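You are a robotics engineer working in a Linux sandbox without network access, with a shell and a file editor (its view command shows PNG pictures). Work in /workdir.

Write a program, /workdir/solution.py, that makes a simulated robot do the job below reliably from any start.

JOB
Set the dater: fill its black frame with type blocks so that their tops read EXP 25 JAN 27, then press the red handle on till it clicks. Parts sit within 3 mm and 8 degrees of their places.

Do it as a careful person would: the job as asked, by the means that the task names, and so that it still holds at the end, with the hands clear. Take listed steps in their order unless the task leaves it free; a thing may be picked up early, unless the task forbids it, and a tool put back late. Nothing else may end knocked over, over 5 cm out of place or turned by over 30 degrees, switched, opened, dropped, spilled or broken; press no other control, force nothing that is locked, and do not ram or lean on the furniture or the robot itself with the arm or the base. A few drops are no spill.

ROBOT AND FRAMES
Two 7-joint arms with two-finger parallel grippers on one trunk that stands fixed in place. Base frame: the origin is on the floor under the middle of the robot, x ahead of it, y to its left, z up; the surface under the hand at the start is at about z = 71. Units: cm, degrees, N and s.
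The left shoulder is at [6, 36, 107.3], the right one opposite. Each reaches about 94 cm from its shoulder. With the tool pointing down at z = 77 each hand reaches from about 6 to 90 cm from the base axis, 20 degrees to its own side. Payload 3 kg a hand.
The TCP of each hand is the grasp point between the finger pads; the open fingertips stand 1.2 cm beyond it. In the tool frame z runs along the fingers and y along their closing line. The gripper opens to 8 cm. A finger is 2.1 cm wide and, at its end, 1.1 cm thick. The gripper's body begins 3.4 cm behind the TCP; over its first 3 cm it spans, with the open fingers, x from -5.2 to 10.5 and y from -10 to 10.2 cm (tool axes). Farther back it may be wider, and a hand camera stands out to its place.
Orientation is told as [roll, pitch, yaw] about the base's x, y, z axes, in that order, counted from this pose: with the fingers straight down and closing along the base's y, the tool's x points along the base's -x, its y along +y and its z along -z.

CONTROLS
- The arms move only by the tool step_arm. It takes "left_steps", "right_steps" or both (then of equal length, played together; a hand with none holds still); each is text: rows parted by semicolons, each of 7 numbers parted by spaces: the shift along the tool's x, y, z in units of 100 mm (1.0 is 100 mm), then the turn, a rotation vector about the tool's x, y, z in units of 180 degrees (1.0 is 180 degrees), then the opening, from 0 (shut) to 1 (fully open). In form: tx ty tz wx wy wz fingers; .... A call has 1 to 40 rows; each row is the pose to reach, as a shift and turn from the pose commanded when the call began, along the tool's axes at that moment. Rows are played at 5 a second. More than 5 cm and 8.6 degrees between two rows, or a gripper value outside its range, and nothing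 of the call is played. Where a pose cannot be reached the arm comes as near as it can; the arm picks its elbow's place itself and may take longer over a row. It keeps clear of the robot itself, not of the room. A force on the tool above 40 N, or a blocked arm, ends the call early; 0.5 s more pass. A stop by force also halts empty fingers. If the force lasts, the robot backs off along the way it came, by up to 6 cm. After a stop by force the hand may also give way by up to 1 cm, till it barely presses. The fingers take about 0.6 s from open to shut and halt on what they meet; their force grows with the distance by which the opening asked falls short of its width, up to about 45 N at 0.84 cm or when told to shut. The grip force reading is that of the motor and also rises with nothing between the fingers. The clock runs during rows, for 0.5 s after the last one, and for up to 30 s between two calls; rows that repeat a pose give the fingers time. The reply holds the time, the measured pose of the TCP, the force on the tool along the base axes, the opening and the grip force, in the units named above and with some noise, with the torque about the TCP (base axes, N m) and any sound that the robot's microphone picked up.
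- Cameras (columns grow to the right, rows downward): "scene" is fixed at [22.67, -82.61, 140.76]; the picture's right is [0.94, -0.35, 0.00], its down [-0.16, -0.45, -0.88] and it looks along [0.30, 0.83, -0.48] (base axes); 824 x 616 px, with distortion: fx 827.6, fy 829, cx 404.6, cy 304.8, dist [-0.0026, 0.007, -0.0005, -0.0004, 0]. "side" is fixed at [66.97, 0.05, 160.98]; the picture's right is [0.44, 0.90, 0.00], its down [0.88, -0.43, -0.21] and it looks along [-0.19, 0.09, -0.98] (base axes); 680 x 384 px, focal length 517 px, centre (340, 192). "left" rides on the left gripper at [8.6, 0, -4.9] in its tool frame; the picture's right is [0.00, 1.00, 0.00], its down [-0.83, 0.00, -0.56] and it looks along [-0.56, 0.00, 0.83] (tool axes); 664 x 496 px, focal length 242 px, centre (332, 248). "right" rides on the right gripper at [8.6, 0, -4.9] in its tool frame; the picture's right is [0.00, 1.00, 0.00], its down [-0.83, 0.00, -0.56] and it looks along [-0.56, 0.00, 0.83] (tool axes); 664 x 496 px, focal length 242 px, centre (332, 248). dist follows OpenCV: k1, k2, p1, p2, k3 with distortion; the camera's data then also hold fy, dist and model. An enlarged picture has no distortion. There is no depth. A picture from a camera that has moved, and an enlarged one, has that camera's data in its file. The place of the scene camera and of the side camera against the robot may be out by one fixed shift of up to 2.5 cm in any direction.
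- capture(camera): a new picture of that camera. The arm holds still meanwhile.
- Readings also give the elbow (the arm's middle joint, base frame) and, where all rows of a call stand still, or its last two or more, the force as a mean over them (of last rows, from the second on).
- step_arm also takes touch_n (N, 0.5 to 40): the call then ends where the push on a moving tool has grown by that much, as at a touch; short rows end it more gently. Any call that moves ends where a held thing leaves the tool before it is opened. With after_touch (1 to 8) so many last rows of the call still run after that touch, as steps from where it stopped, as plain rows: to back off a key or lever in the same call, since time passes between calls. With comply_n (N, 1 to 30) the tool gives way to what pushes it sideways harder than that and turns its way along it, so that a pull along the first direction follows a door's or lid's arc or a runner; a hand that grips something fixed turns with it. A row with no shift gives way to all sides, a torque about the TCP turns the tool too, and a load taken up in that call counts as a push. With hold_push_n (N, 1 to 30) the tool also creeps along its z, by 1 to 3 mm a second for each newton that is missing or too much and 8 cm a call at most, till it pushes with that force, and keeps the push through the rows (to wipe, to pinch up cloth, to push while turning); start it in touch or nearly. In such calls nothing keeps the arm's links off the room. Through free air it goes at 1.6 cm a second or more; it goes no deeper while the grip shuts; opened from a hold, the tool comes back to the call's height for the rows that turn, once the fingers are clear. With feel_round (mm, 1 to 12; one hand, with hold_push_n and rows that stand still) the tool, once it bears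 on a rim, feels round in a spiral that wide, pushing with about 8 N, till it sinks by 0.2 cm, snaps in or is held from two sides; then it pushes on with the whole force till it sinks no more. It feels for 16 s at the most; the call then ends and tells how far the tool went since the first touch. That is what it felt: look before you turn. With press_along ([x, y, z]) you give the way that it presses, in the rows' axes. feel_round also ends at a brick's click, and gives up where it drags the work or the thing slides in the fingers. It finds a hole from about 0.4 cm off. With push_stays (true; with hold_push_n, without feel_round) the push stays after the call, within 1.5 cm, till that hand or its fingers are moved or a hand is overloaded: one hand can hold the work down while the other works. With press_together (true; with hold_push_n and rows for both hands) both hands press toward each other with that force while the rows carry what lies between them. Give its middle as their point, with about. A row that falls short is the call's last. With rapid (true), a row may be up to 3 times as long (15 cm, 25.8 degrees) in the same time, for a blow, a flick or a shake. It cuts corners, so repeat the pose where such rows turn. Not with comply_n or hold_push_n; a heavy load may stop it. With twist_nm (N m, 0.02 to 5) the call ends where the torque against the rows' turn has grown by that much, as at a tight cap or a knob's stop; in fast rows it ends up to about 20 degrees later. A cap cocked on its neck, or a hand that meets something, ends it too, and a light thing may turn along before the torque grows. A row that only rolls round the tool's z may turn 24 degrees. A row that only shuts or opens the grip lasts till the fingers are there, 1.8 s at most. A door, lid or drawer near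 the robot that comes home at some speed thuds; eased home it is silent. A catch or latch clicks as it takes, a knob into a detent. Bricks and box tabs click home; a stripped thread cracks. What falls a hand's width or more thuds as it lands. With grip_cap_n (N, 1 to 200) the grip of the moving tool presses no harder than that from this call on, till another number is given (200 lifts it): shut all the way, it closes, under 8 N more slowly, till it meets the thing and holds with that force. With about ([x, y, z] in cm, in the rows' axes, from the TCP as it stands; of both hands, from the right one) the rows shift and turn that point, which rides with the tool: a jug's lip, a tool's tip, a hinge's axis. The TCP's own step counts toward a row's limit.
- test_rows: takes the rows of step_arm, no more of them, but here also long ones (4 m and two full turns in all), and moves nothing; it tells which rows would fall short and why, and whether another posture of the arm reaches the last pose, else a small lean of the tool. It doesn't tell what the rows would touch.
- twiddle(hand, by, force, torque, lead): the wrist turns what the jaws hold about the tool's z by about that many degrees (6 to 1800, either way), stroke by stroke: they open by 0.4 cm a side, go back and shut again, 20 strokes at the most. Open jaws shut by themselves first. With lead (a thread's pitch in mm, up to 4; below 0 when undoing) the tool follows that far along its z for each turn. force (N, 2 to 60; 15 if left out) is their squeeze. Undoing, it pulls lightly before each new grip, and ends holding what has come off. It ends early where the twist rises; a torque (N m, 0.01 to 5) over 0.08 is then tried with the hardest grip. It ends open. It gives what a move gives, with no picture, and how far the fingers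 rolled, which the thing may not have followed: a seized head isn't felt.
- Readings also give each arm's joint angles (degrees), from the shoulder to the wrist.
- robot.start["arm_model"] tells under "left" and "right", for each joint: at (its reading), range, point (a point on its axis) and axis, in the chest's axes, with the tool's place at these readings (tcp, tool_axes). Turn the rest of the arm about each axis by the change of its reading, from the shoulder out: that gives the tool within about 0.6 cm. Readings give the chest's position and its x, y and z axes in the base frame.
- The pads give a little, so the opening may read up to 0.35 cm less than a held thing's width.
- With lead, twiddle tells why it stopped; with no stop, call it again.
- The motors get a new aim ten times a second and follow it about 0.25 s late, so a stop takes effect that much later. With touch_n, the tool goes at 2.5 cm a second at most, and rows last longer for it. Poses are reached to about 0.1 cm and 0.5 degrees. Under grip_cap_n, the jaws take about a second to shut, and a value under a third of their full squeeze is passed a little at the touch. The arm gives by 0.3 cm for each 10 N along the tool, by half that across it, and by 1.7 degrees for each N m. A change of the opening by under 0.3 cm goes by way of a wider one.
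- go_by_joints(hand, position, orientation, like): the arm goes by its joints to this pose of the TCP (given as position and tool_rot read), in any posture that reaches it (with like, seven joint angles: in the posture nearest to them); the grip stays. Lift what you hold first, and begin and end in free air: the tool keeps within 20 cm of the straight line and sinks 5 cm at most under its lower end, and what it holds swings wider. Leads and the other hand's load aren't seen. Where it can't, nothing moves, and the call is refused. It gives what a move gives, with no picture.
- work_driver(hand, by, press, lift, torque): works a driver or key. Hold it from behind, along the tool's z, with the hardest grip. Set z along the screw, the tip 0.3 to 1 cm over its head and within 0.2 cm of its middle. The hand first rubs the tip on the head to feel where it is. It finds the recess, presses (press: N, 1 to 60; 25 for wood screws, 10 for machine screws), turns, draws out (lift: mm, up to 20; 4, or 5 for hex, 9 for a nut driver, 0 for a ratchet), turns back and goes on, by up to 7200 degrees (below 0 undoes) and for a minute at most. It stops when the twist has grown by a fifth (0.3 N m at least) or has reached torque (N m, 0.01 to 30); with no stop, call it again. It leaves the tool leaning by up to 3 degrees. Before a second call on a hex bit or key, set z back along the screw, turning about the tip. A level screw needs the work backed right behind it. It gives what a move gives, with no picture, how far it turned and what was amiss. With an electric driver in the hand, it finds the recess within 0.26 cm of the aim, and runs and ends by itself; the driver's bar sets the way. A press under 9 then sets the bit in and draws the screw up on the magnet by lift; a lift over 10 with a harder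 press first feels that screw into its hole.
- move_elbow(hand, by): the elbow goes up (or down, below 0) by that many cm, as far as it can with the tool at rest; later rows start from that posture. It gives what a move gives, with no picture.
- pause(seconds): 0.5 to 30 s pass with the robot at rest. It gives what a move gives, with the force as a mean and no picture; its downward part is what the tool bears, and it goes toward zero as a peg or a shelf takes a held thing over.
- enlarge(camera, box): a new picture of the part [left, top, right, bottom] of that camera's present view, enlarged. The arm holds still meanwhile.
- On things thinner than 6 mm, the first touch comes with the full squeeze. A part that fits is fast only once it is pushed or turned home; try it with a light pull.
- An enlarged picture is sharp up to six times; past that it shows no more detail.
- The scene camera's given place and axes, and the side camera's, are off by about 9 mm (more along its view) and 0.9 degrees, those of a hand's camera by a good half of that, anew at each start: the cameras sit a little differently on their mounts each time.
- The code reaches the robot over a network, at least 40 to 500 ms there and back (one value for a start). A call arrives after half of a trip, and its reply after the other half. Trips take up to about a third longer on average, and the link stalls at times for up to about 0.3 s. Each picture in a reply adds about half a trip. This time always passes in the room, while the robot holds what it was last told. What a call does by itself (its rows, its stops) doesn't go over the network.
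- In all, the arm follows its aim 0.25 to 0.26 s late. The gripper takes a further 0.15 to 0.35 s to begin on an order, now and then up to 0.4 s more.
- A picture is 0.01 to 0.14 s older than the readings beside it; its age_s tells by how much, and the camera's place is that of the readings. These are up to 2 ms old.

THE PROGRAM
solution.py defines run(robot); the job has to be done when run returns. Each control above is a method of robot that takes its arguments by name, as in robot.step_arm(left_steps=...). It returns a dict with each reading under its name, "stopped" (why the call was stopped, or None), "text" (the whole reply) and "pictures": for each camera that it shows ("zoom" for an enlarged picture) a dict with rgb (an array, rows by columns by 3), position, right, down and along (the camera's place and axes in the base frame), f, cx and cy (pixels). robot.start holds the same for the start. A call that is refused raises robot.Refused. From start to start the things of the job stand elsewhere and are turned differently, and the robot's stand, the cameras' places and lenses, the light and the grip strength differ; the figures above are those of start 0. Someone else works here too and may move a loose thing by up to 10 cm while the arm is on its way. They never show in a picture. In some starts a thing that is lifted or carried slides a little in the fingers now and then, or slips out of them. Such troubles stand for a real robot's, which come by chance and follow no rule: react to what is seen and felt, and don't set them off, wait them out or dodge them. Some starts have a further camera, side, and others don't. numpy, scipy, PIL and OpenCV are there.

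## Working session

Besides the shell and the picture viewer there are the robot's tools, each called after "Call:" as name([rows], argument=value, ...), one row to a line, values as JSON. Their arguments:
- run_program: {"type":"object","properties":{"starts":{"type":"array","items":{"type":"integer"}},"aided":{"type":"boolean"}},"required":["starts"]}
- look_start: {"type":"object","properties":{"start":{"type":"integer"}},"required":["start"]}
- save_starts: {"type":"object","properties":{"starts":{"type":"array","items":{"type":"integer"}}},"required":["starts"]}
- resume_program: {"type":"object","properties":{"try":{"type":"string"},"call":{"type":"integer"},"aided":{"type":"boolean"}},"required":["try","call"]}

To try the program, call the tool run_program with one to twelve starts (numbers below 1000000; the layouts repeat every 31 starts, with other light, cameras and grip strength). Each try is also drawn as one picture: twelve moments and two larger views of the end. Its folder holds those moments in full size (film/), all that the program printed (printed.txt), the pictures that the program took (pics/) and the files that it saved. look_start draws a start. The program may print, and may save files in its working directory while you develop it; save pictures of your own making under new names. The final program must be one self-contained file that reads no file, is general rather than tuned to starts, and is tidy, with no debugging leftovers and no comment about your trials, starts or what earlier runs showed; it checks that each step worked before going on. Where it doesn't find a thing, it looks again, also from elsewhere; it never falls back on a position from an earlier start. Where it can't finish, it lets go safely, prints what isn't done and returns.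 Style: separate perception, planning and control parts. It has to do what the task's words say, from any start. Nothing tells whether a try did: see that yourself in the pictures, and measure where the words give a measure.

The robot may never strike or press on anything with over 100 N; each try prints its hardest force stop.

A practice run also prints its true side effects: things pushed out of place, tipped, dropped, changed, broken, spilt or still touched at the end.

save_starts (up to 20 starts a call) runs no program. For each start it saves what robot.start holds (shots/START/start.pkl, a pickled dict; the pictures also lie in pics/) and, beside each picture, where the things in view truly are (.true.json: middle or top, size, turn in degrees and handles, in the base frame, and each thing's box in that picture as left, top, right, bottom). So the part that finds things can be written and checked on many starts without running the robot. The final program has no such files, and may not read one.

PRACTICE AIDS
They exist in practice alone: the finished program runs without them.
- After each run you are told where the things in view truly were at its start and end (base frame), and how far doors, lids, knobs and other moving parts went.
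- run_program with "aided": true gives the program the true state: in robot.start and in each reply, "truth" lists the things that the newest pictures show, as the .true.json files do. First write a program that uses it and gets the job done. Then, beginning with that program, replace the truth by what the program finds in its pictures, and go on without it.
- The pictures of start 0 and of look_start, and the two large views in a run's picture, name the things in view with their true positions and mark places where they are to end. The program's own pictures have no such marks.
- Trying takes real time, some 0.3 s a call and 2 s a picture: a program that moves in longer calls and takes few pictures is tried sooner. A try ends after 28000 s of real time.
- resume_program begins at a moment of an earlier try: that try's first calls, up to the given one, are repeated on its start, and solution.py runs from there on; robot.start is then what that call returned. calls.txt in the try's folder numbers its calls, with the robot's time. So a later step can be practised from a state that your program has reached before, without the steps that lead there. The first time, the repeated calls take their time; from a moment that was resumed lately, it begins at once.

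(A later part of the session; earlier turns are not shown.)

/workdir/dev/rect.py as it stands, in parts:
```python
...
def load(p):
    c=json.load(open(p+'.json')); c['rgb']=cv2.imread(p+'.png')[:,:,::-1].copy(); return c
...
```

View /workdir/dev/t1.png

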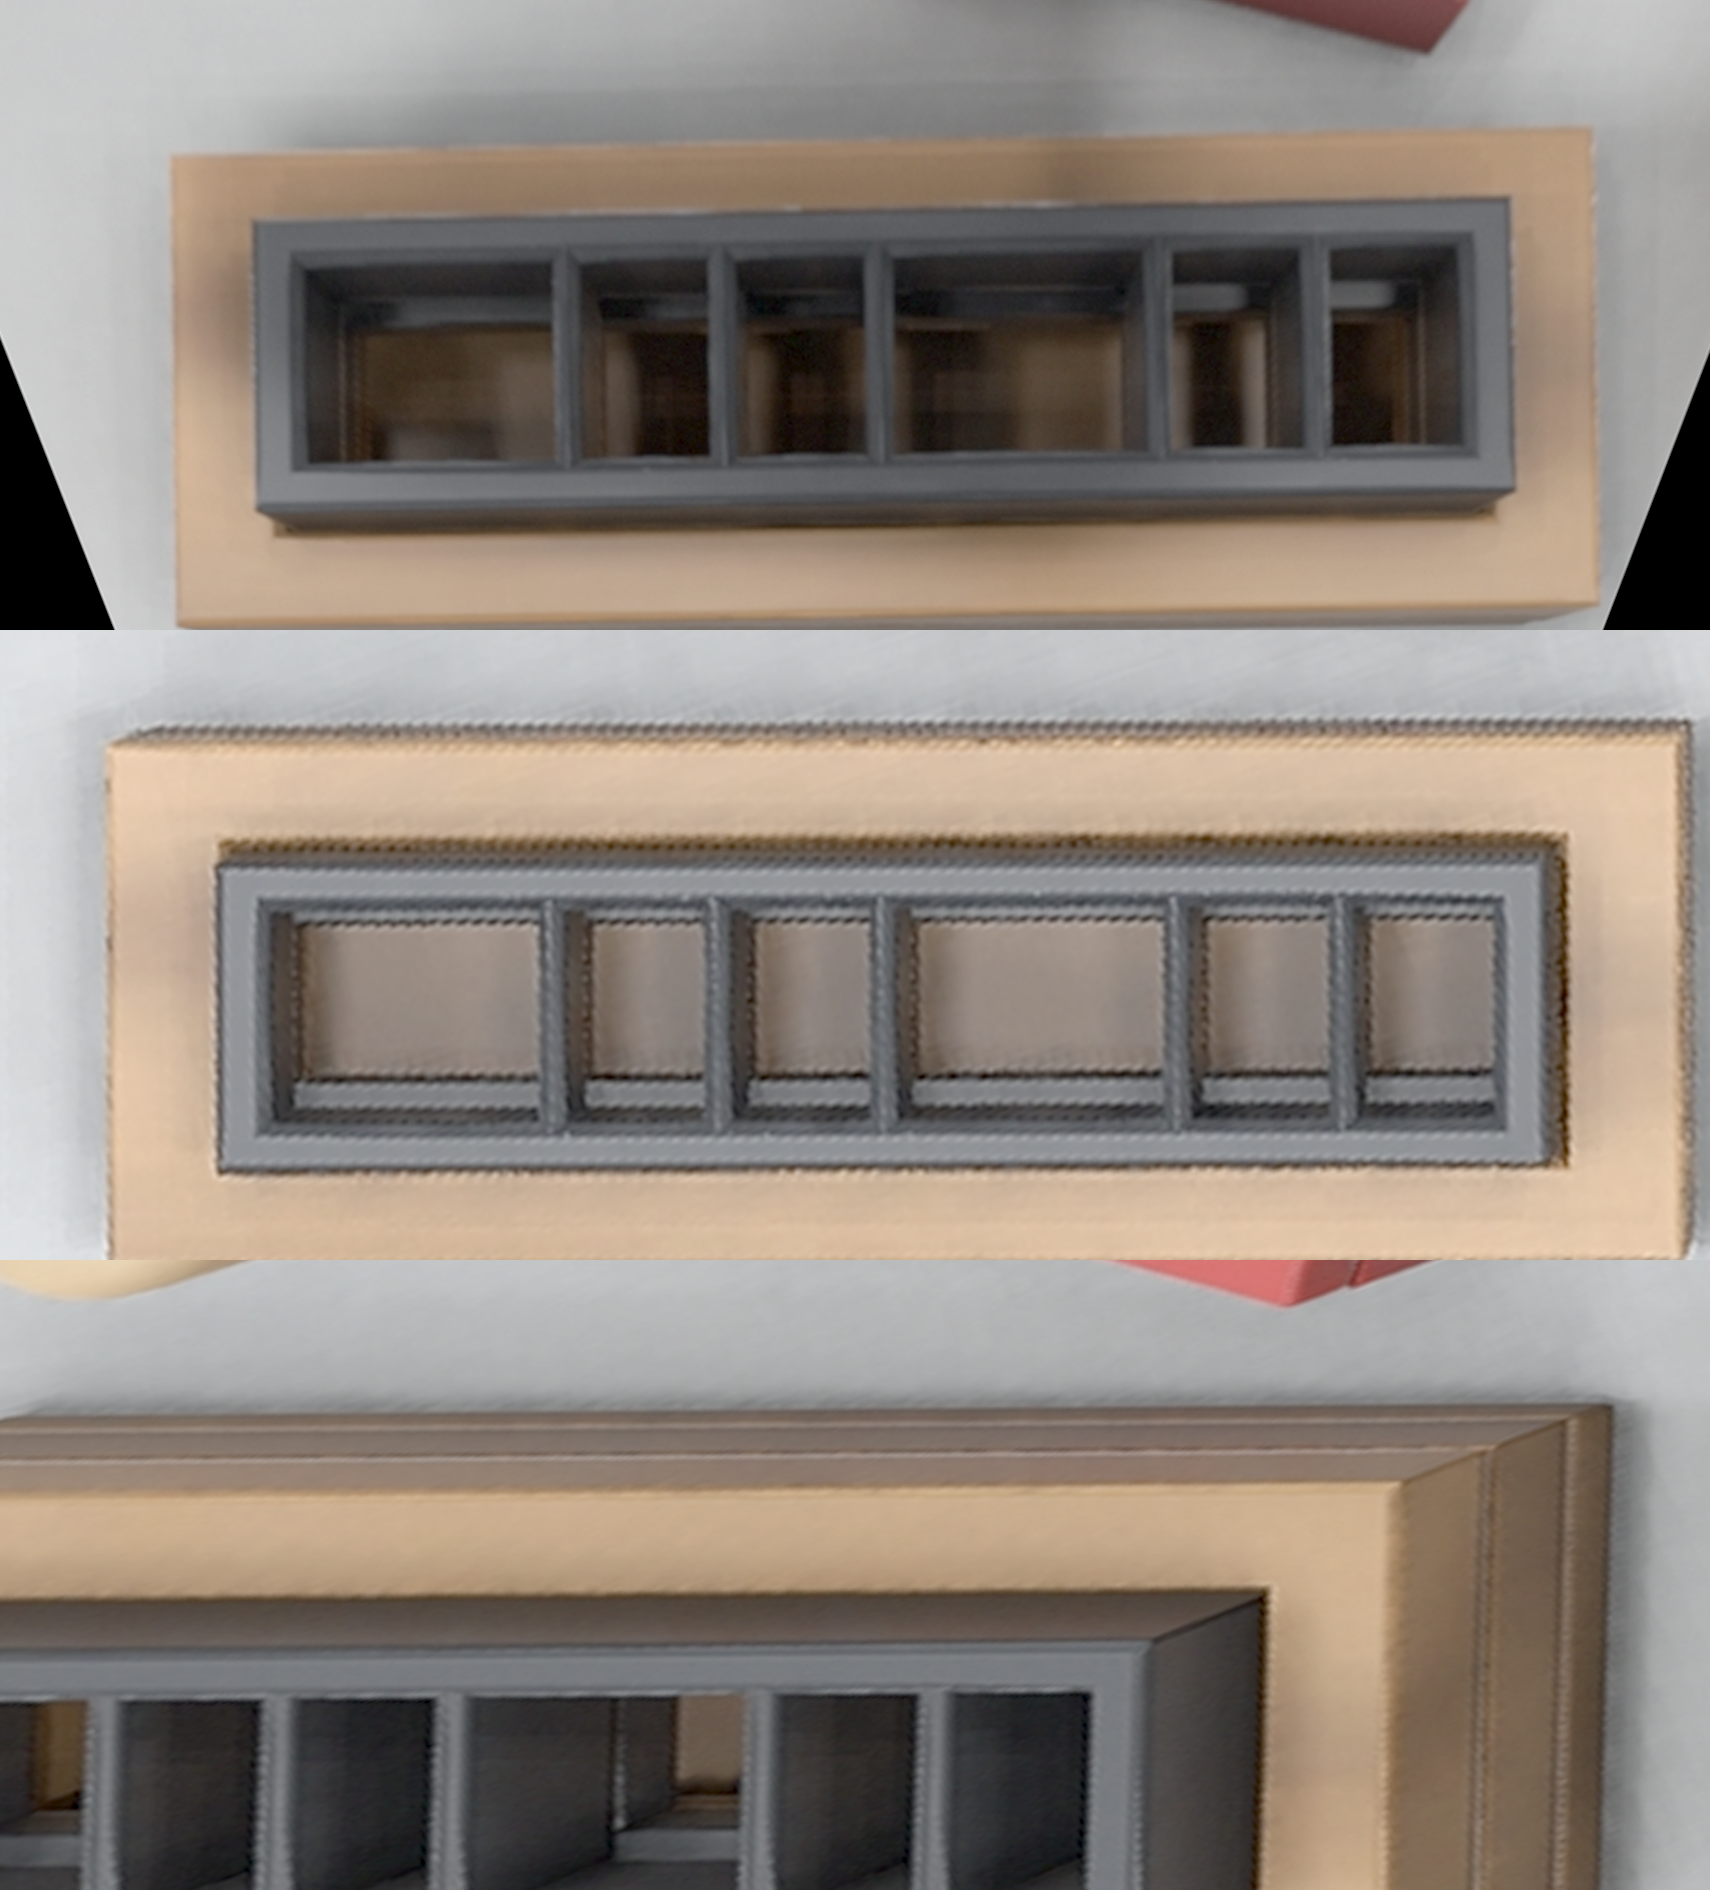

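```bash
cd /workdir; cat > dev/exp_base.py <<'E'
import numpy as np, pickle
from scipy.spatial.transform import Rotation as Rot
R0=np.diag([-1.,1,-1])
def rot(rpy): return Rot.from_euler('xyz',rpy,degrees=True).as_matrix()@R0
def Rz(a): return Rot.from_euler('z',a,degrees=True).as_matrix()
LOG=[]
def wrap(a): return (a+180)%360-180
class Arm:
    def __init__(s,robot,hand):
        s.r=robot;s.h=hand;s.g=robot.start[hand+'_finger_gap']/8; s.g=min(1,s.g);s.upd(robot.start); s.sh=np.array([6,36 if hand=='left' else -36])
    def upd(s,rep):
        s.rep=rep; s.p=np.array(rep[s.h+'_position']);s.R=rot(rep[s.h+'_tool_rot']); s.q=rep[s.h+'_joint angles']
    def unw(s,p,yaw):
        az=np.degrees(np.arctan2(*(p[:2]-s.sh)[::-1])); mid=-45 if s.h=='left' else 45
        return az+mid+wrap(yaw-az-mid)
    def say(s,tag):
        r=s.rep;h=s.h
        extra=[l for l in r['text'].split('\n') if not l.startswith(('left','right','chest','time'))]
        print(tag,'t',r['time'],r[h+'_position'],r[h+'_tool_rot'],'F',r[h+'_wrist_force'],'gap',r[h+'_finger_gap'],r[h+'_gripper_force'],'stop',r['stopped'],extra)
    def go(s,p,yaw=None,g=None,step=3.0,hold=0,tag='go',lean=(0,0,0),**k):
        p=np.array(p,float); g=s.g if g is None else g
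        y0=s.unw(s.p,np.degrees(np.arctan2(-s.R[0,1],s.R[1,1]))); y1=y0 if yaw is None else s.unw(p,yaw)
        l0=Rot.from_matrix(s.R@rot([0,0,y0]).T).as_rotvec(degrees=True); l1=np.array(lean,float)
        n=int(max(1,np.ceil(np.linalg.norm(p-s.p)/step),np.ceil((abs(y1-y0)+np.linalg.norm(l1-l0))/8)))
        if n>36:
            t=.5; s.go(s.p+(p-s.p)*t,y0+(y1-y0)*t,g,step,lean=l0+(l1-l0)*t); return s.go(p,yaw,g,step,hold,tag,lean,**k)
        rows=[]
        for i in list(range(1,n+1))+[n]*hold:
            t=i/n; R=Rot.from_rotvec(l0+(l1-l0)*t,degrees=True).as_matrix()@rot([0,0,y0+(y1-y0)*t])
            rows.append('%.5f %.5f %.5f %.5f %.5f %.5f %.3f'%(*(s.R.T@(p-s.p)*t/10),*(Rot.from_matrix(s.R.T@R).as_rotvec(degrees=True)/180),g))
        rep=s.r.step_arm(**{s.h+'_steps':'; '.join(rows)},**k)
        s.g=g; s.upd(rep); s.say(tag+' '+str(np.round(p,2))+' %.1f'%y1)
        return rep
    def grip(s,g,**k):
        s.g=g; s.upd(s.r.step_arm(**{s.h+'_steps':'; '.join(['0 0 0 0 0 0 %.3f'%g]*3)},**k)); s.say('grip')
    def pic(s,name,box=None):
        r=s.r.enlarge(camera=s.h,box=box) if box else s.r.capture(camera=s.h)
        LOG.append((name,r,s.rep)); return r
    def zoom_at(s,name,P,z):
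        q=s.R.T@(np.array(P)-s.p)-[8.6,0,-4.9]
        u=332+242.5*q[1]/(q@[-.5625,0,.8267]); v=248+242.5*(q@[-.8267,0,-.5625])/(q@[-.5625,0,.8267])
        w,h=664/z,496/z; l=min(max(0,u-w/2),664-w); t=min(max(0,v-h/2),496-h)
        return s.pic(name,[int(l),int(t),int(l+w),int(t+h)])
E
cat dev/exp_base.py > solution.py; cat >> solution.py <<'E'
def run(robot):
    L=Arm(robot,'left'); Rr=Arm(robot,'right')
    T=robot.start['truth']; print(T if not isinstance(T,list) else T[:2])
    things=T if isinstance(T,list) else T['things']
    Rr.go([35,-40,105],0)
    # label close-ups
    for t in things:
        if 'block' in t['name']:
            c=np.array(t['centre'])+[0,0,1.5]
            L.go(c+[5,0,7],0,hold=2)
            L.zoom_at('label '+t['name'],c,5)
    F=np.array([69.6,21.6,0]); ex=Rz(-135)[:,0]
    used=[]
    for name,x in [('exp',-5.2),('two',-2.7),('five',-.9),('jan',1.6),('two',4.1),('seven',5.9)]:
        t=[t for t in things if t['name'].startswith(name) and t not in used][0]; used.append(t)
        c=np.array(t['centre'])+[0,0,1.5]
        opts=[wrap(t['yaw']+180),t['yaw']]
        k=int(np.argmin([abs(wrap(o+60)) for o in opts])); yaw=opts[k]
        L.go(c+[0,0,6],yaw,g=.45); L.go(c+[0,0,2],yaw,hold=2)
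        L.zoom_at('pre '+name,c,3)
        L.go(c+[0,0,.2],yaw,step=.5,touch_n=4); L.go(c+[0,0,.2],yaw,hold=2)
        L.grip(0,grip_cap_n=20)
        L.go(c+[0,0,6],yaw)
        L.zoom_at('held '+name,L.p-[0,0,1],3)
        y2=[45,-135][k]
        P=F+ex*x
        L.go(P+[0,0,80],y2); L.go(P+[0,0,77.3],y2,hold=2);L.go(P+[0,0,77.3],y2,hold=2)
        L.zoom_at('hover '+name,L.p-[0,0,2.5],2.5)
        L.go(P+[0,0,74.0],y2,step=.2,touch_n=4,tag='insert')
        L.zoom_at('in '+name,L.p-[0,0,1],2.5)
        L.grip(.42)
        L.go(L.p+[0,0,5],y2)
        r=L.zoom_at('after '+name,P+[0,0,74],2.5)
        print([ (t['name'],t['centre'],t['yaw'],t['tilt']) for t in r['truth'] if 'block' in t['name'] or 'frame' in t['name']])
    pickle.dump(LOG,open('log.pkl','wb'))
E
```

```text
(no output)
```

Call:
run_program(starts=[0], aided=true)

```text
start 0: the program ran to its end; ended at 163 s after 121 calls; force stops 0; side effects: none; picture: runs/004_start0/film.png
truly, at the start (base frame, cm): exp type block middle [54.8, -1.1, 72.9], turned -135.0 degrees; two type block middle [62.5, -5.2, 72.5], turned -114.0 degrees; five type block middle [57.2, 15.6, 72.5], turned -51.0 degrees; jan type block middle [74.8, 5.1, 72.5], turned -69.0 degrees; two type block middle [61.8, -11.3, 72.5], turned -4.0 degrees; seven type block middle [79.4, 10.1, 72.5], turned -134.0 degrees; dater handle middle [74.9, 15.1, 73.8], turned -151.0 degrees; kitchen scale tare button middle [65.0, -17.6, 72.9], slid to -0.0 (shut 0.0, open 0.2); kitchen scale middle [75.0, -19.8, 71.9], turned -135.0 degrees; one type block middle [53.0, 5.7, 72.9], turned -135.0 degrees; dater frame middle [69.6, 21.6, 72.8], turned -135.0 degrees; jun type block middle [58.9, 3.1, 72.9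], turned -135.0 degrees; three type block middle [51.1, -4.8, 72.9], turned -135.0 degrees; order card middle [83.8, -8.1, 71.0], turned -47.0 degrees; ink pad middle [86.6, -37.1, 71.8], turned -135.0 degrees; card offcut middle [91.2, -17.7, 71.0], turned -115.0 degrees
truly, at the end (base frame, cm): exp type block middle [73.4, 25.2, 73.7], turned -135.0 degrees; two type block middle [71.5, 23.5, 73.1], turned -135.0 degrees; five type block middle [70.3, 22.2, 73.1], turned -135.0 degrees; jan type block middle [68.5, 20.5, 73.8], turned -135.0 degrees; two type block middle [66.8, 18.7, 73.1], turned -135.0 degrees; seven type block middle [65.5, 17.4, 73.1], turned -135.0 degrees; dater handle middle [74.8, 15.0, 73.8], turned -151.0 degrees; dater frame middle [69.7, 21.6, 72.8], turned -135.0 degrees; jun type block middle [58.9, 3.1, 72.9], turned -135.0 degrees; one type block middle [53.0, 5.7, 72.9], turned -135.0 degrees; black marker pen middle [82.0, 4.5, 71.9], turned 135.0 degrees; marker cap middle [85.6, 7.8, 72.0], turned 134.0 degrees; three type block middle [51.1, -4.8, 72.9], turned -135.0 degrees; order card middle [83.8, -8.1, 71.0], turned -47.0 degrees; top cabinet drawer middle [78.0, 5.5, 50.3], slid to 0.0 (shut 0.0, open 45.5); kitchen scale tare button middle [65.0, -17.6, 72.9], slid to -0.0 (shut 0.0, open 0.2)
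truly, parts that move: kitchen scale tare button slides from 0 (shut) to 2 (open) mm: -0 at the start, -0 to -0 on the way, -0 at the end; top cabinet drawer slides from 0 (shut) to 455 (open) mm: 0 at the start, 0 to 0 on the way, 0 at the end; right front corner flap tab turns from 0 (shut) to 60 (open) degrees: 0 at the start, 0 to 0 on the way, 0 at the end
1, 72.5], -134.0, 0), ('dater frame', [69.7, 21.6, 72.8], -135.0, 0), ('jun type block', [58.9, 3.1, 72.9], -135.0, 0), ('one type block', [53.0, 5.7, 72.9], -135.0, 0), ('three type block', [51.1, -4.8, 72.9], -135.0, 0)]
go [79.4 10.1 80. ] -134.0 t 143.8 [79.4, 10.18, 80.14] [0.1, -0.2, -133.8] F [-0.4, 0.1, 0.1] gap 3.62 0.1 stop None []
go [79.4 10.1 76. ] -134.0 t 145.3 [79.46, 10.19, 75.88] [-0.3, 0.3, -133.8] F [0.2, 0.2, -0.6] gap 3.62 0.1 stop None []
go [79.4 10.1 74.2] -134.0 t 146.9 [79.36, 10.03, 74.25] [0.0, 0.0, -134.2] F [-0.8, 0.4, 1.0] gap 3.62 0.0 stop None []
go [79.4 10.1 74.2] -134.0 t 148.2 [79.39, 10.06, 74.25] [0.1, 0.1, -134.1] F [-0.2, -0.1, 0.2] gap 3.62 0.0 stop None []
grip t 150.6 [79.48, 10.08, 74.24] [0.0, 0.1, -134.2] F [0.1, -0.2, 1.1] gap 2.12 16.3 stop None []
go [79.4 10.1 80. ] -134.0 t 151.8 [79.26, 10.12, 79.91] [0.4, -0.2, -133.6] F [-0.1, 0.0, -0.4] gap 2.12 16.6 stop None []
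go [65.43 17.43 80.  ] -135.0 t 153.8 [65.47, 17.51, 80.09] [-0.1, 0.1, -135.1] F [0.8, -1.3, -1.0] gap 2.12 16.5 stop None []
go [65.43 17.43 77.3 ] -135.0 t 155.1 [65.42, 17.38, 77.25] [-0.1, 0.1, -135.2] F [-0.4, -0.3, 0.6] gap 2.12 16.5 stop None []
go [65.43 17.43 77.3 ] -135.0 t 156.3 [65.43, 17.37, 77.26] [-0.1, 0.1, -135.1] F [0.3, 0.3, 0.1] gap 2.12 16.4 stop None []
insert [65.43 17.43 74.  ] -135.0 t 160.3 [65.56, 17.46, 74.84] [0.1, -0.2, -134.8] F [-0.8, -0.1, 0.1] gap 2.12 16.7 stop stopped in row 15 (left hand): the force on the tool changed by as much as was asked; the commanded pose now lies on the row's line, as far along as the tool got ["stopped in row 15 (left hand): the force on the tool changed by as much as was asked; the commanded pose now lies on the row's line, as far along as the tool got"]
grip t 162.2 [65.56, 17.46, 74.84] [0.1, -0.2, -134.8] F [-0.1, 0.0, 1.2] gap 3.33 0.1 stop None []
go [65.56 17.46 79.84] -135.0 t 163.2 [65.58, 17.53, 79.79] [0.0, -0.2, -134.8] F [0.6, 0.5, 0.0] gap 3.33 0.3 stop None []
[('exp type block', [73.4, 25.2, 73.7], -135.0, 14), ('two type block', [71.5, 23.5, 73.1], -135.0, 0), ('five type block', [70.3, 22.2, 73.1], -135.0, 0), ('jan type block', [68.5, 20.5, 73.8], -135.0, 21), ('two type block', [66.8, 18.7, 73.1], -135.0, 0), ('seven type block', [65.5, 17.4, 73.1], -135.0, 0), ('dater frame', [69.7, 21.6, 72.8], -135.0, 0), ('jun type block', [58.9, 3.1, 72.9], -135.0, 0), ('one type block', [53.0, 5.7, 72.9], -135.0, 0), ('three type block', [51.1, -4.8, 72.9], -135.0, 0)]
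```

```bash
cd /workdir; sed -n 12,62p runs/004_start0/printed.txt | cut -c1-150; python3 - <<'E'
import pickle, cv2, numpy as np
L=pickle.load(open('runs/004_start0/log.pkl','rb'))
print([l[0] for l in L])
def sheet(sel,out,cols,sc=1):
    ims=[]
    for n,r,rep in sel:
        im=list(r['pictures'].values())[0]['rgb'][:,:,::-1].copy(); im=cv2.resize(im,(int(664*sc),int(496*sc)),interpolation=cv2.INTER_AREA); cv2.putText(im,n,(5,20),0,0.6,(0,255,255),2); ims.append(im)
    while len(ims)%cols: ims.append(ims[0]*0)
    cv2.imwrite(out,np.vstack([np.hstack(ims[i:i+cols]) for i in range(0,len(ims),cols)]))
sheet([l for l in L if l[0].startswith('label')],'dev/t1.png',5,.5)
sheet([l for l in L if not l[0].startswith('label')][:20],'dev/t2.png',5,.6)
E
```

```text
go [54.8 -1.1 80.4] -135.0 t 31.0 [54.83, -1.11, 80.39] [0.0, 0.1, -135.4] F [-0.1, -0.4, 0.9] gap 3.6 0.0 stop None []
go [54.8 -1.1 76.4] -135.0 t 32.5 [54.76, -1.04, 76.37] [0.0, 0.0, -134.6] F [-0.5, -0.2, -0.5] gap 3.6 0.0 stop None []
go [54.8 -1.1 74.6] -135.0 t 34.2 [54.86, -1.07, 74.58] [-0.1, 0.0, -135.1] F [0.1, 0.2, 0.4] gap 3.6 0.1 stop None []
go [54.8 -1.1 74.6] -135.0 t 35.4 [54.8, -1.16, 74.56] [-0.1, 0.0, -135.1] F [-0.1, -0.7, -0.3] gap 3.6 0.0 stop None []
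grip t 37.9 [54.8, -1.15, 74.56] [-0.1, 0.0, -135.1] F [0.4, -0.7, -0.2] gap 2.11 16.7 stop None []
go [54.8 -1.1 80.4] -135.0 t 38.9 [54.69, -1.13, 80.37] [-0.2, 0.0, -135.1] F [-0.5, -0.2, -0.9] gap 2.11 16.5 stop None []
go [73.28 25.28 80.  ] -135.0 t 42.0 [73.22, 25.39, 80.03] [0.3, 0.2, -134.8] F [0.2, -0.3, 0.0] gap 2.11 16.5 stop None []
go [73.28 25.28 77.3 ] -135.0 t 43.3 [73.23, 25.19, 77.3] [0.0, -0.4, -134.8] F [0.1, -0.1, 0.2] gap 2.11 16.4 stop None []
go [73.28 25.28 77.3 ] -135.0 t 44.5 [73.23, 25.28, 77.32] [-0.2, 0.0, -135.3] F [0.1, -0.1, 0.7] gap 2.11 17.1 stop None []
insert [73.28 25.28 74.  ] -135.0 t 47.4 [73.33, 25.41, 75.9] [0.1, 0.1, -134.9] F [-0.8, -0.3, 0.0] gap 2.11 16.8 stop stopped in row 10 (left hand):
grip t 49.2 [73.33, 25.41, 75.9] [0.1, 0.1, -134.9] F [1.0, 0.4, 0.6] gap 3.29 0.1 stop None []
go [73.33 25.41 80.9 ] -135.0 t 50.3 [73.32, 25.46, 80.81] [0.1, 0.1, -134.8] F [-0.6, 0.5, -0.6] gap 3.29 0.1 stop None []
[('exp type block', [73.4, 25.4, 74.2], -135.0, 5), ('two type block', [62.5, -5.2, 72.5], -114.0, 0), ('five type block', [57.2, 15.6, 72.5], -51.0, 
go [62.5 -5.2 80. ] -114.0 t 53.5 [62.43, -5.2, 79.91] [-0.2, -0.1, -114.3] F [1.1, -0.7, 0.0] gap 3.6 0.1 stop None []
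go [62.5 -5.2 76. ] -114.0 t 54.9 [62.56, -5.17, 76.05] [0.1, 0.0, -113.7] F [-0.9, 0.4, 0.2] gap 3.6 0.1 stop None []
go [62.5 -5.2 74.2] -114.0 t 56.6 [62.44, -5.23, 74.25] [0.1, 0.0, -114.2] F [0.6, -1.1, -0.9] gap 3.6 0.0 stop None []
go [62.5 -5.2 74.2] -114.0 t 57.8 [62.47, -5.2, 74.2] [0.1, 0.0, -114.2] F [0.3, 0.3, -0.4] gap 3.6 0.0 stop None []
grip t 60.1 [62.49, -5.17, 74.22] [-0.3, 0.0, -114.2] F [0.1, 0.0, 0.3] gap 2.11 16.4 stop None []
go [62.5 -5.2 80. ] -114.0 t 61.1 [62.44, -5.2, 79.98] [0.0, 0.0, -113.7] F [-0.3, 0.1, -0.4] gap 2.11 16.7 stop None []
go [71.51 23.51 80.  ] -135.0 t 64.2 [71.6, 23.38, 80.05] [0.3, 0.0, -134.9] F [0.0, 0.4, -0.3] gap 2.11 16.6 stop None []
go [71.51 23.51 77.3 ] -135.0 t 65.4 [71.51, 23.55, 77.3] [-0.1, 0.2, -135.4] F [0.1, -0.2, -0.2] gap 2.11 16.8 stop None []
go [71.51 23.51 77.3 ] -135.0 t 66.7 [71.51, 23.57, 77.29] [0.1, -0.2, -134.9] F [0.2, -0.2, -0.1] gap 2.11 16.4 stop None []
insert [71.51 23.51 74.  ] -135.0 t 70.5 [71.51, 23.56, 74.79] [-0.2, 0.2, -134.9] F [-0.9, 0.0, 1.0] gap 2.11 16.6 stop stopped in row 15 (left hand)
grip t 72.4 [71.52, 23.56, 74.79] [-0.2, 0.2, -134.9] F [1.4, -0.3, 0.0] gap 3.3 0.1 stop None []
go [71.52 23.56 79.79] -135.0 t 73.5 [71.59, 23.46, 79.84] [0.2, -0.2, -134.9] F [0.1, -0.2, -0.1] gap 3.3 0.0 stop None []
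[('exp type block', [73.4, 25.3, 73.7], -135.0, 15), ('two type block', [71.5, 23.5, 73.1], -135.0, 0), ('five type block', [57.2, 15.6, 72.5], -51.0,
go [57.2 15.6 80. ] -51.0 t 76.6 [57.15, 15.74, 79.97] [0.1, -0.2, -50.8] F [-0.1, 0.6, -0.7] gap 3.59 0.0 stop None []
go [57.2 15.6 76. ] -51.0 t 78.0 [57.2, 15.56, 75.92] [-0.2, 0.3, -51.1] F [0.1, 0.1, 0.4] gap 3.59 0.0 stop None []
go [57.2 15.6 74.2] -51.0 t 79.7 [57.1, 15.61, 74.17] [0.0, -0.1, -51.1] F [-0.3, -0.2, -0.3] gap 3.59 0.1 stop None []
go [57.2 15.6 74.2] -51.0 t 80.9 [57.21, 15.65, 74.29] [0.0, -0.1, -51.1] F [-0.9, 1.3, 0.3] gap 3.59 0.0 stop None []
grip t 83.3 [57.21, 15.64, 74.27] [0.5, 0.1, -51.1] F [0.8, 0.8, 1.6] gap 2.13 16.5 stop None []
go [57.2 15.6 80. ] -51.0 t 84.4 [57.21, 15.63, 80.07] [-0.4, 0.0, -51.2] F [0.6, -0.6, 0.1] gap 2.13 16.7 stop None []
go [70.24 22.24 80.  ] -135.0 t 87.5 [70.27, 22.31, 79.99] [0.2, 0.2, -134.6] F [-0.2, -0.4, 0.5] gap 2.13 16.9 stop None []
go [70.24 22.24 77.3 ] -135.0 t 88.7 [70.27, 22.13, 77.29] [-0.2, 0.0, -135.1] F [0.6, 0.1, 1.4] gap 2.13 16.2 stop None []
go [70.24 22.24 77.3 ] -135.0 t 90.0 [70.2, 22.27, 77.29] [-0.2, 0.0, -135.0] F [0.3, 0.6, 0.4] gap 2.13 16.7 stop None []
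insert [70.24 22.24 74.  ] -135.0 t 92.8 [70.19, 22.24, 75.92] [-0.2, 0.0, -135.1] F [-0.3, -0.6, 1.6] gap 2.13 16.5 stop stopped in row 10 (left hand
grip t 94.4 [70.2, 22.26, 75.93] [0.0, -0.4, -135.0] F [-0.4, 0.6, -1.1] gap 3.3 0.0 stop None []
go [70.2  22.26 80.93] -135.0 t 95.5 [70.2, 22.35, 80.88] [0.2, 0.3, -135.0] F [0.4, -0.3, 0.1] gap 3.3 0.1 stop None []
[('exp type block', [73.3, 25.2, 73.7], -135.0, 15), ('two type block', [71.5, 23.5, 73.1], -135.0, 0), ('five type block', [70.2, 22.2, 73.1], -135.0
go [74.8  5.1 80. ] -69.0 t 98.1 [74.71, 4.96, 80.11] [0.1, 0.2, -69.0] F [-0.3, -0.2, -0.6] gap 3.6 0.1 stop None []
go [74.8  5.1 76. ] -69.0 t 99.6 [74.75, 5.12, 75.9] [-0.3, -0.1, -69.2] F [-0.6, -0.7, 1.3] gap 3.6 0.0 stop None []
go [74.8  5.1 74.2] -69.0 t 101.2 [74.89, 5.12, 74.23] [0.0, 0.3, -68.7] F [0.3, -0.2, 0.3] gap 3.6 0.0 stop None []
go [74.8  5.1 74.2] -69.0 t 102.5 [74.78, 5.11, 74.19] [0.0, -0.4, -69.2] F [0.4, -0.1, -0.1] gap 3.6 0.0 stop None []
grip t 104.7 [74.77, 5.09, 74.19] [0.0, -0.4, -69.2] F [0.3, 0.2, -0.1] gap 2.12 17.3 stop None []
go [74.8  5.1 80. ] -69.0 t 105.8 [74.77, 5.08, 79.91] [0.3, 0.0, -69.3] F [0.1, -0.4, -0.7] gap 2.12 17.4 stop None []
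go [68.47 20.47 80.  ] -135.0 t 108.4 [68.42, 20.38, 80.19] [0.0, -0.2, -134.6] F [-0.5, 0.0, 0.1] gap 2.12 17.3 stop None []
go [68.47 20.47 77.3 ] -135.0 t 109.7 [68.37, 20.58, 77.26] [-0.1, -0.2, -135.0] F [0.7, 0.3, 0.0] gap 2.12 17.1 stop None []
go [68.47 20.47 77.3 ] -135.0 t 110.9 [68.53, 20.44, 77.26] [-0.3, 0.2, -135.0] F [0.6, 0.2, -0.3] gap 2.12 17.4 stop None []
insert [68.47 20.47 74.  ] -135.0 t 113.8 [68.63, 20.44, 75.88] [-0.1, 0.2, -135.0] F [0.2, 0.3, 0.7] gap 2.12 17.2 stop stopped in row 10 (left hand)
grip t 115.7 [68.59, 20.36, 75.91] [-0.1, 0.2, -135.0] F [-0.4, -0.3, 0.6] gap 3.3 0.4 stop None []
go [68.59 20.36 80.91] -135.0 t 116.7 [68.64, 20.47, 80.88] [0.3, -0.1, -135.0] F [-0.1, 0.4, -0.9] gap 3.3 0.1 stop None []
['label exp type block', 'label two type block', 'label five type block', 'label jan type block', 'label two type block', 'label seven type block', 'label one type block', 'label jun type block', 'label three type block', 'pre exp', 'held exp', 'hover exp', 'in exp', 'after exp', 'pre two', 'held two', 'hover two', 'in two', 'after two', 'pre five', 'held five', 'hover five', 'in five', 'after five', 'pre jan', 'held jan', 'hover jan', 'in jan', 'after jan', 'pre two', 'held two', 'hover two', 'in two', 'after two', 'pre seven', 'held seven', 'hover seven', 'in seven', 'after seven']
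```

View /workdir/dev/t1.png

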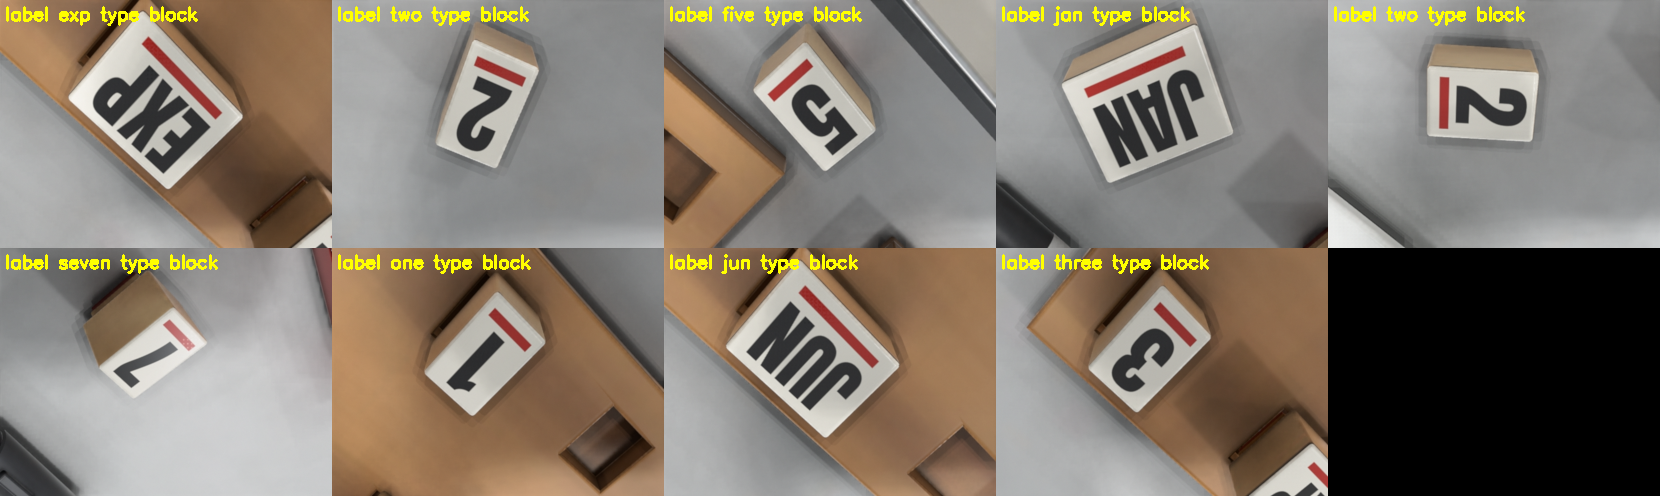

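View /workdir/dev/t2.png

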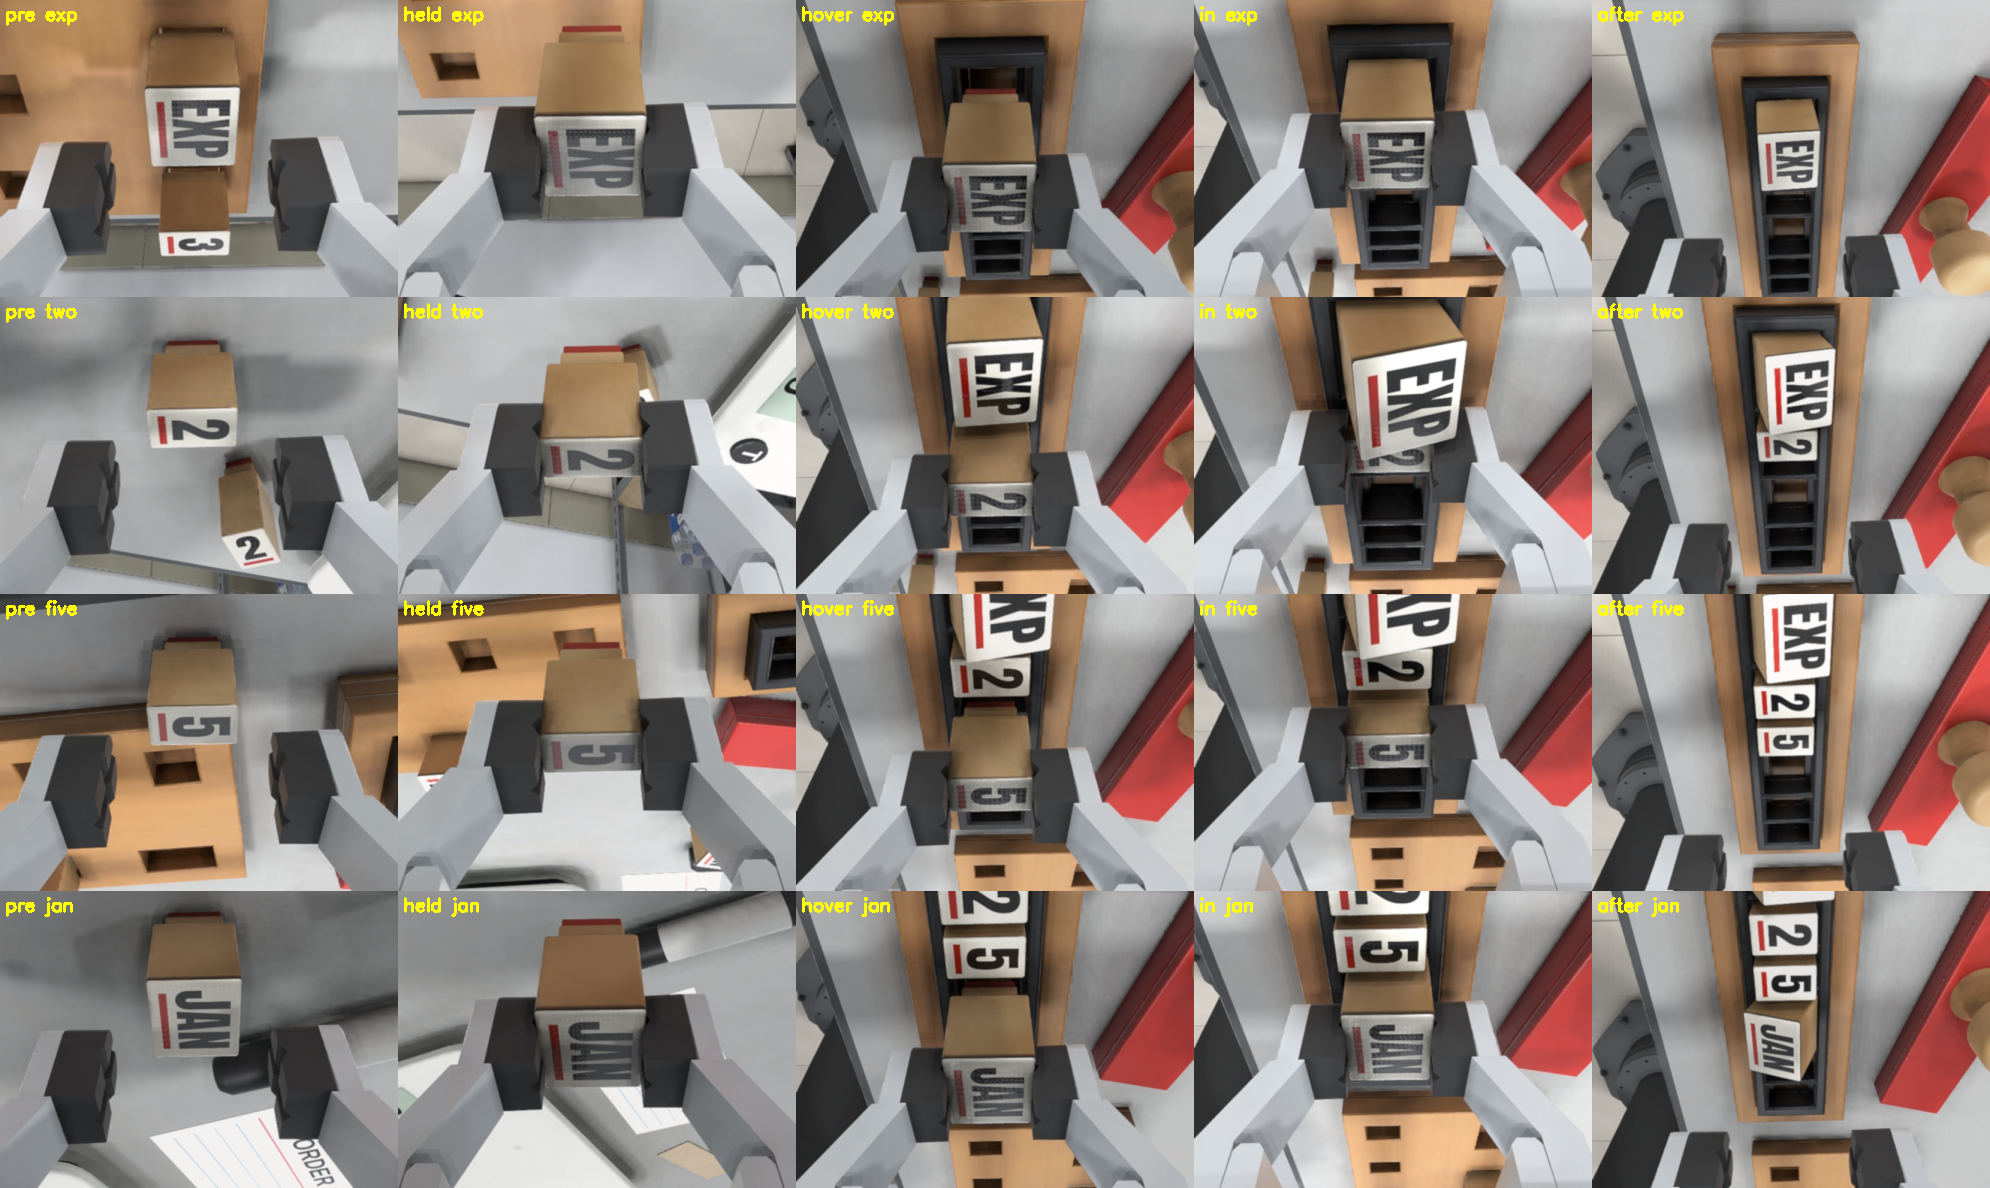

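```bash
cd /workdir; grep -n "" runs/004_start0/calls.txt | sed -n 18,36p; cat dev/exp_base.py > solution.py; cat >> solution.py <<'E'
def run(robot):
    L=Arm(robot,'left')
    L.say('start')
    def step(d,n=1,hold=0,tag='',**k):
        rows=['%.5f %.5f %.5f 0 0 0 0'%tuple(np.array(d)/10*i/n) for i in list(range(1,n+1))+[n]*hold]
        L.upd(robot.step_arm(left_steps='; '.join(rows),**k)); print(tag,d,np.round(L.p,2),L.rep['left_tool_rot'],L.rep['time'],L.rep['left_wrist_force'])
    for i in range(4): step([0,0,0],tag='zero')
    for i in range(4): L.upd(robot.pause(seconds=1)); print('pause',L.p,L.rep['left_tool_rot'])
    for a in (.005,.02,.05,.1,.3,1.0):
        for i in range(6): step([0,0,-a*(-1)**i],tag='z')
    for i in range(6): step([0,0,-.3*(-1)**i],hold=6,tag='zhold')
    for i in range(4): step([0,0,-1.5*(-1)**i],n=15,tag='zslow')
    for i in range(6): step([.03,0,0],tag='x')
E
```

```text
18:18 26.7 s step_arm
19:19 26.9 s enlarge
20:20 31.0 s step_arm
21:21 32.5 s step_arm
22:22 32.6 s enlarge
23:23 34.2 s step_arm
24:24 35.4 s step_arm
25:25 37.9 s step_arm
26:26 38.9 s step_arm
27:27 39.1 s enlarge
28:28 42.0 s step_arm
29:29 43.3 s step_arm
30:30 44.5 s step_arm
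31:31 44.7 s enlarge
32:32 47.4 s step_arm
33:33 47.5 s enlarge
34:34 49.2 s step_arm
35:35 50.3 s step_arm
36:36 50.4 s enlarge
```

Call:
resume_program(try="runs/004_start0", call=31, aided=true)

```text
start 0: the program ran to its end; ended at 117 s after 60 calls; force stops 0; side effects: date exp1 is still touched; picture: runs/005_start0/film.png
truly, at the start (base frame, cm): exp type block middle [54.8, -1.1, 72.9], turned -135.0 degrees; two type block middle [62.5, -5.2, 72.5], turned -114.0 degrees; five type block middle [57.2, 15.6, 72.5], turned -51.0 degrees; jan type block middle [74.8, 5.1, 72.5], turned -69.0 degrees; two type block middle [61.8, -11.3, 72.5], turned -4.0 degrees; seven type block middle [79.4, 10.1, 72.5], turned -134.0 degrees; dater handle middle [74.9, 15.1, 73.8], turned -151.0 degrees; kitchen scale tare button middle [65.0, -17.6, 72.9], slid to -0.0 (shut 0.0, open 0.2); kitchen scale middle [75.0, -19.8, 71.9], turned -135.0 degrees; one type block middle [53.0, 5.7, 72.9], turned -135.0 degrees; dater frame middle [69.6, 21.6, 72.8], turned -135.0 degrees; jun type block middle [58.9, 3.1, 72.9], turned -135.0 degrees; three type block middle [51.1, -4.8, 72.9], turned -135.0 degrees; order card middle [83.8, -8.1, 71.0], turned -47.0 degrees; ink pad middle [86.6, -37.1, 71.8], turned -135.0 degrees; card offcut middle [91.2, -17.7, 71.0], turned -115.0 degrees
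truly, at the end (base frame, cm): exp type block middle [73.5, 25.6, 75.6], turned -135.0 degrees; two type block middle [62.5, -5.2, 72.5], turned -114.0 degrees; five type block middle [57.2, 15.6, 72.5], turned -51.0 degrees; jan type block middle [74.8, 5.1, 72.5], turned -69.0 degrees; two type block middle [61.8, -11.3, 72.5], turned -4.0 degrees; seven type block middle [79.4, 10.1, 72.5], turned -134.0 degrees; dater handle middle [74.9, 15.1, 73.8], turned -151.0 degrees; dater frame middle [69.6, 21.6, 72.8], turned -135.0 degrees; marker cap middle [85.6, 7.8, 72.0], turned 134.0 degrees; black marker pen middle [82.0, 4.5, 71.9], turned 135.0 degrees; jun type block middle [58.9, 3.1, 72.9], turned -135.0 degrees; one type block middle [53.0, 5.7, 72.9], turned -135.0 degrees; top cabinet drawer middle [78.0, 5.5, 50.3], slid to 0.0 (shut 0.0, open 45.5); order card middle [83.8, -8.1, 71.0], turned -47.0 degrees; three type block middle [51.1, -4.8, 72.9], turned -135.0 degrees; right front corner flap tab middle [115.4, 18.5, 74.0], turned to 0.0 degrees (shut 0.0, open 60.0)
truly, parts that move: kitchen scale tare button slides from 0 (shut) to 2 (open) mm: -0 at the start, -0 to -0 on the way, -0 at the end; top cabinet drawer slides from 0 (shut) to 455 (open) mm: 0 at the start, 0 to 0 on the way, 0 at the end; right front corner flap tab turns from 0 (shut) to 60 (open) degrees: 0 at the start, 0 to 0 on the way, 0 at the end
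, 0.5, 0.1]
z [0, 0, -0.1] [73.37 25.39 77.39] [-0.3, 0.2, -135.2] 72.0 [0.1, -0.1, 0.7]
z [0, 0, 0.1] [73.36 25.38 77.26] [-0.3, 0.2, -135.2] 72.8 [-0.1, 0.2, -0.2]
z [0, 0, -0.1] [73.36 25.37 77.4 ] [-0.3, 0.2, -135.2] 73.7 [-0.3, 0.2, 0.5]
z [0, 0, 0.1] [73.36 25.39 77.28] [-0.3, 0.2, -135.2] 74.5 [0.6, -0.7, -0.7]
z [0, 0, -0.3] [73.35 25.36 77.55] [-0.3, 0.2, -135.2] 75.4 [-0.1, -0.3, -0.7]
z [0, 0, 0.3] [73.36 25.38 77.27] [-0.3, 0.2, -135.2] 76.2 [0.6, -0.5, 0.4]
z [0, 0, -0.3] [73.34 25.35 77.5 ] [-0.3, 0.2, -135.2] 77.1 [-0.3, 0.4, 0.3]
z [0, 0, 0.3] [73.36 25.37 77.26] [-0.3, 0.2, -135.2] 77.9 [0.2, 0.5, 0.0]
z [0, 0, -0.3] [73.34 25.37 77.55] [-0.3, 0.2, -135.2] 78.8 [0.8, 0.4, 0.3]
z [0, 0, 0.3] [73.36 25.38 77.24] [-0.3, 0.2, -135.2] 79.7 [0.5, 0.0, -0.4]
z [0, 0, -1.0] [73.27 25.45 78.24] [-0.3, 0.2, -135.2] 80.5 [0.8, 0.6, -0.3]
z [0, 0, 1.0] [73.29 25.44 77.33] [-0.3, 0.2, -135.2] 81.3 [0.2, 1.2, -0.7]
z [0, 0, -1.0] [73.31 25.42 78.25] [-0.3, 0.2, -135.2] 82.3 [0.5, 0.1, 0.0]
z [0, 0, 1.0] [73.33 25.41 77.23] [0.0, 0.2, -135.2] 83.3 [-0.3, 0.4, 0.0]
z [0, 0, -1.0] [73.36 25.43 78.26] [0.0, 0.3, -135.2] 84.1 [0.1, -0.3, 0.2]
z [0, 0, 1.0] [73.31 25.44 77.35] [0.1, 0.3, -135.2] 85.0 [0.3, 0.2, -0.3]
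zhold [0, 0, -0.3] [73.29 25.45 77.52] [0.1, 0.3, -135.2] 87.0 [-0.3, 0.2, -0.4]
zhold [0, 0, 0.3] [73.29 25.47 77.25] [0.1, 0.3, -135.2] 89.1 [0.4, 0.8, -0.7]
zhold [0, 0, -0.3] [73.27 25.46 77.53] [0.1, 0.3, -135.2] 91.1 [0.4, 0.3, 0.4]
zhold [0, 0, 0.3] [73.28 25.46 77.31] [0.1, 0.3, -135.2] 93.2 [-0.7, 0.5, -0.2]
zhold [0, 0, -0.3] [73.32 25.44 77.55] [0.1, 0.3, -135.2] 95.2 [0.5, 0.1, -0.5]
zhold [0, 0, 0.3] [73.34 25.45 77.27] [0.1, 0.3, -135.2] 97.3 [1.3, 0.2, -0.4]
zslow [0, 0, -1.5] [73.31 25.43 78.78] [0.1, 0.3, -135.2] 100.9 [-0.2, 0.4, 0.1]
zslow [0, 0, 1.5] [73.39 25.4  77.25] [0.1, 0.3, -135.2] 104.5 [-0.4, 0.5, -0.4]
zslow [0, 0, -1.5] [73.32 25.39 78.83] [0.1, 0.3, -135.2] 108.2 [0.3, -0.2, 0.4]
zslow [0, 0, 1.5] [73.31 25.41 77.29] [0.1, 0.3, -135.2] 111.8 [-0.3, 0.4, 0.1]
x [0.03, 0, 0] [73.31 25.42 77.31] [0.1, 0.3, -135.2] 112.7 [-0.4, 0.1, 0.4]
x [0.03, 0, 0] [73.31 25.42 77.31] [0.1, 0.3, -135.2] 113.5 [0.6, -0.7, 0.2]
x [0.03, 0, 0] [73.43 25.47 77.29] [0.1, 0.2, -135.2] 114.3 [-0.1, 0.6, -0.4]
x [0.03, 0, 0] [73.43 25.47 77.31] [0.1, 0.3, -135.2] 115.2 [-0.5, 0.7, -0.4]
x [0.03, 0, 0] [73.47 25.55 77.34] [0.1, 0.3, -135.2] 116.0 [0.1, 0.7, -0.1]
x [0.03, 0, 0] [73.46 25.55 77.32] [0.1, 0.3, -135.2] 116.9 [-0.3, -0.4, 0.1]
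```

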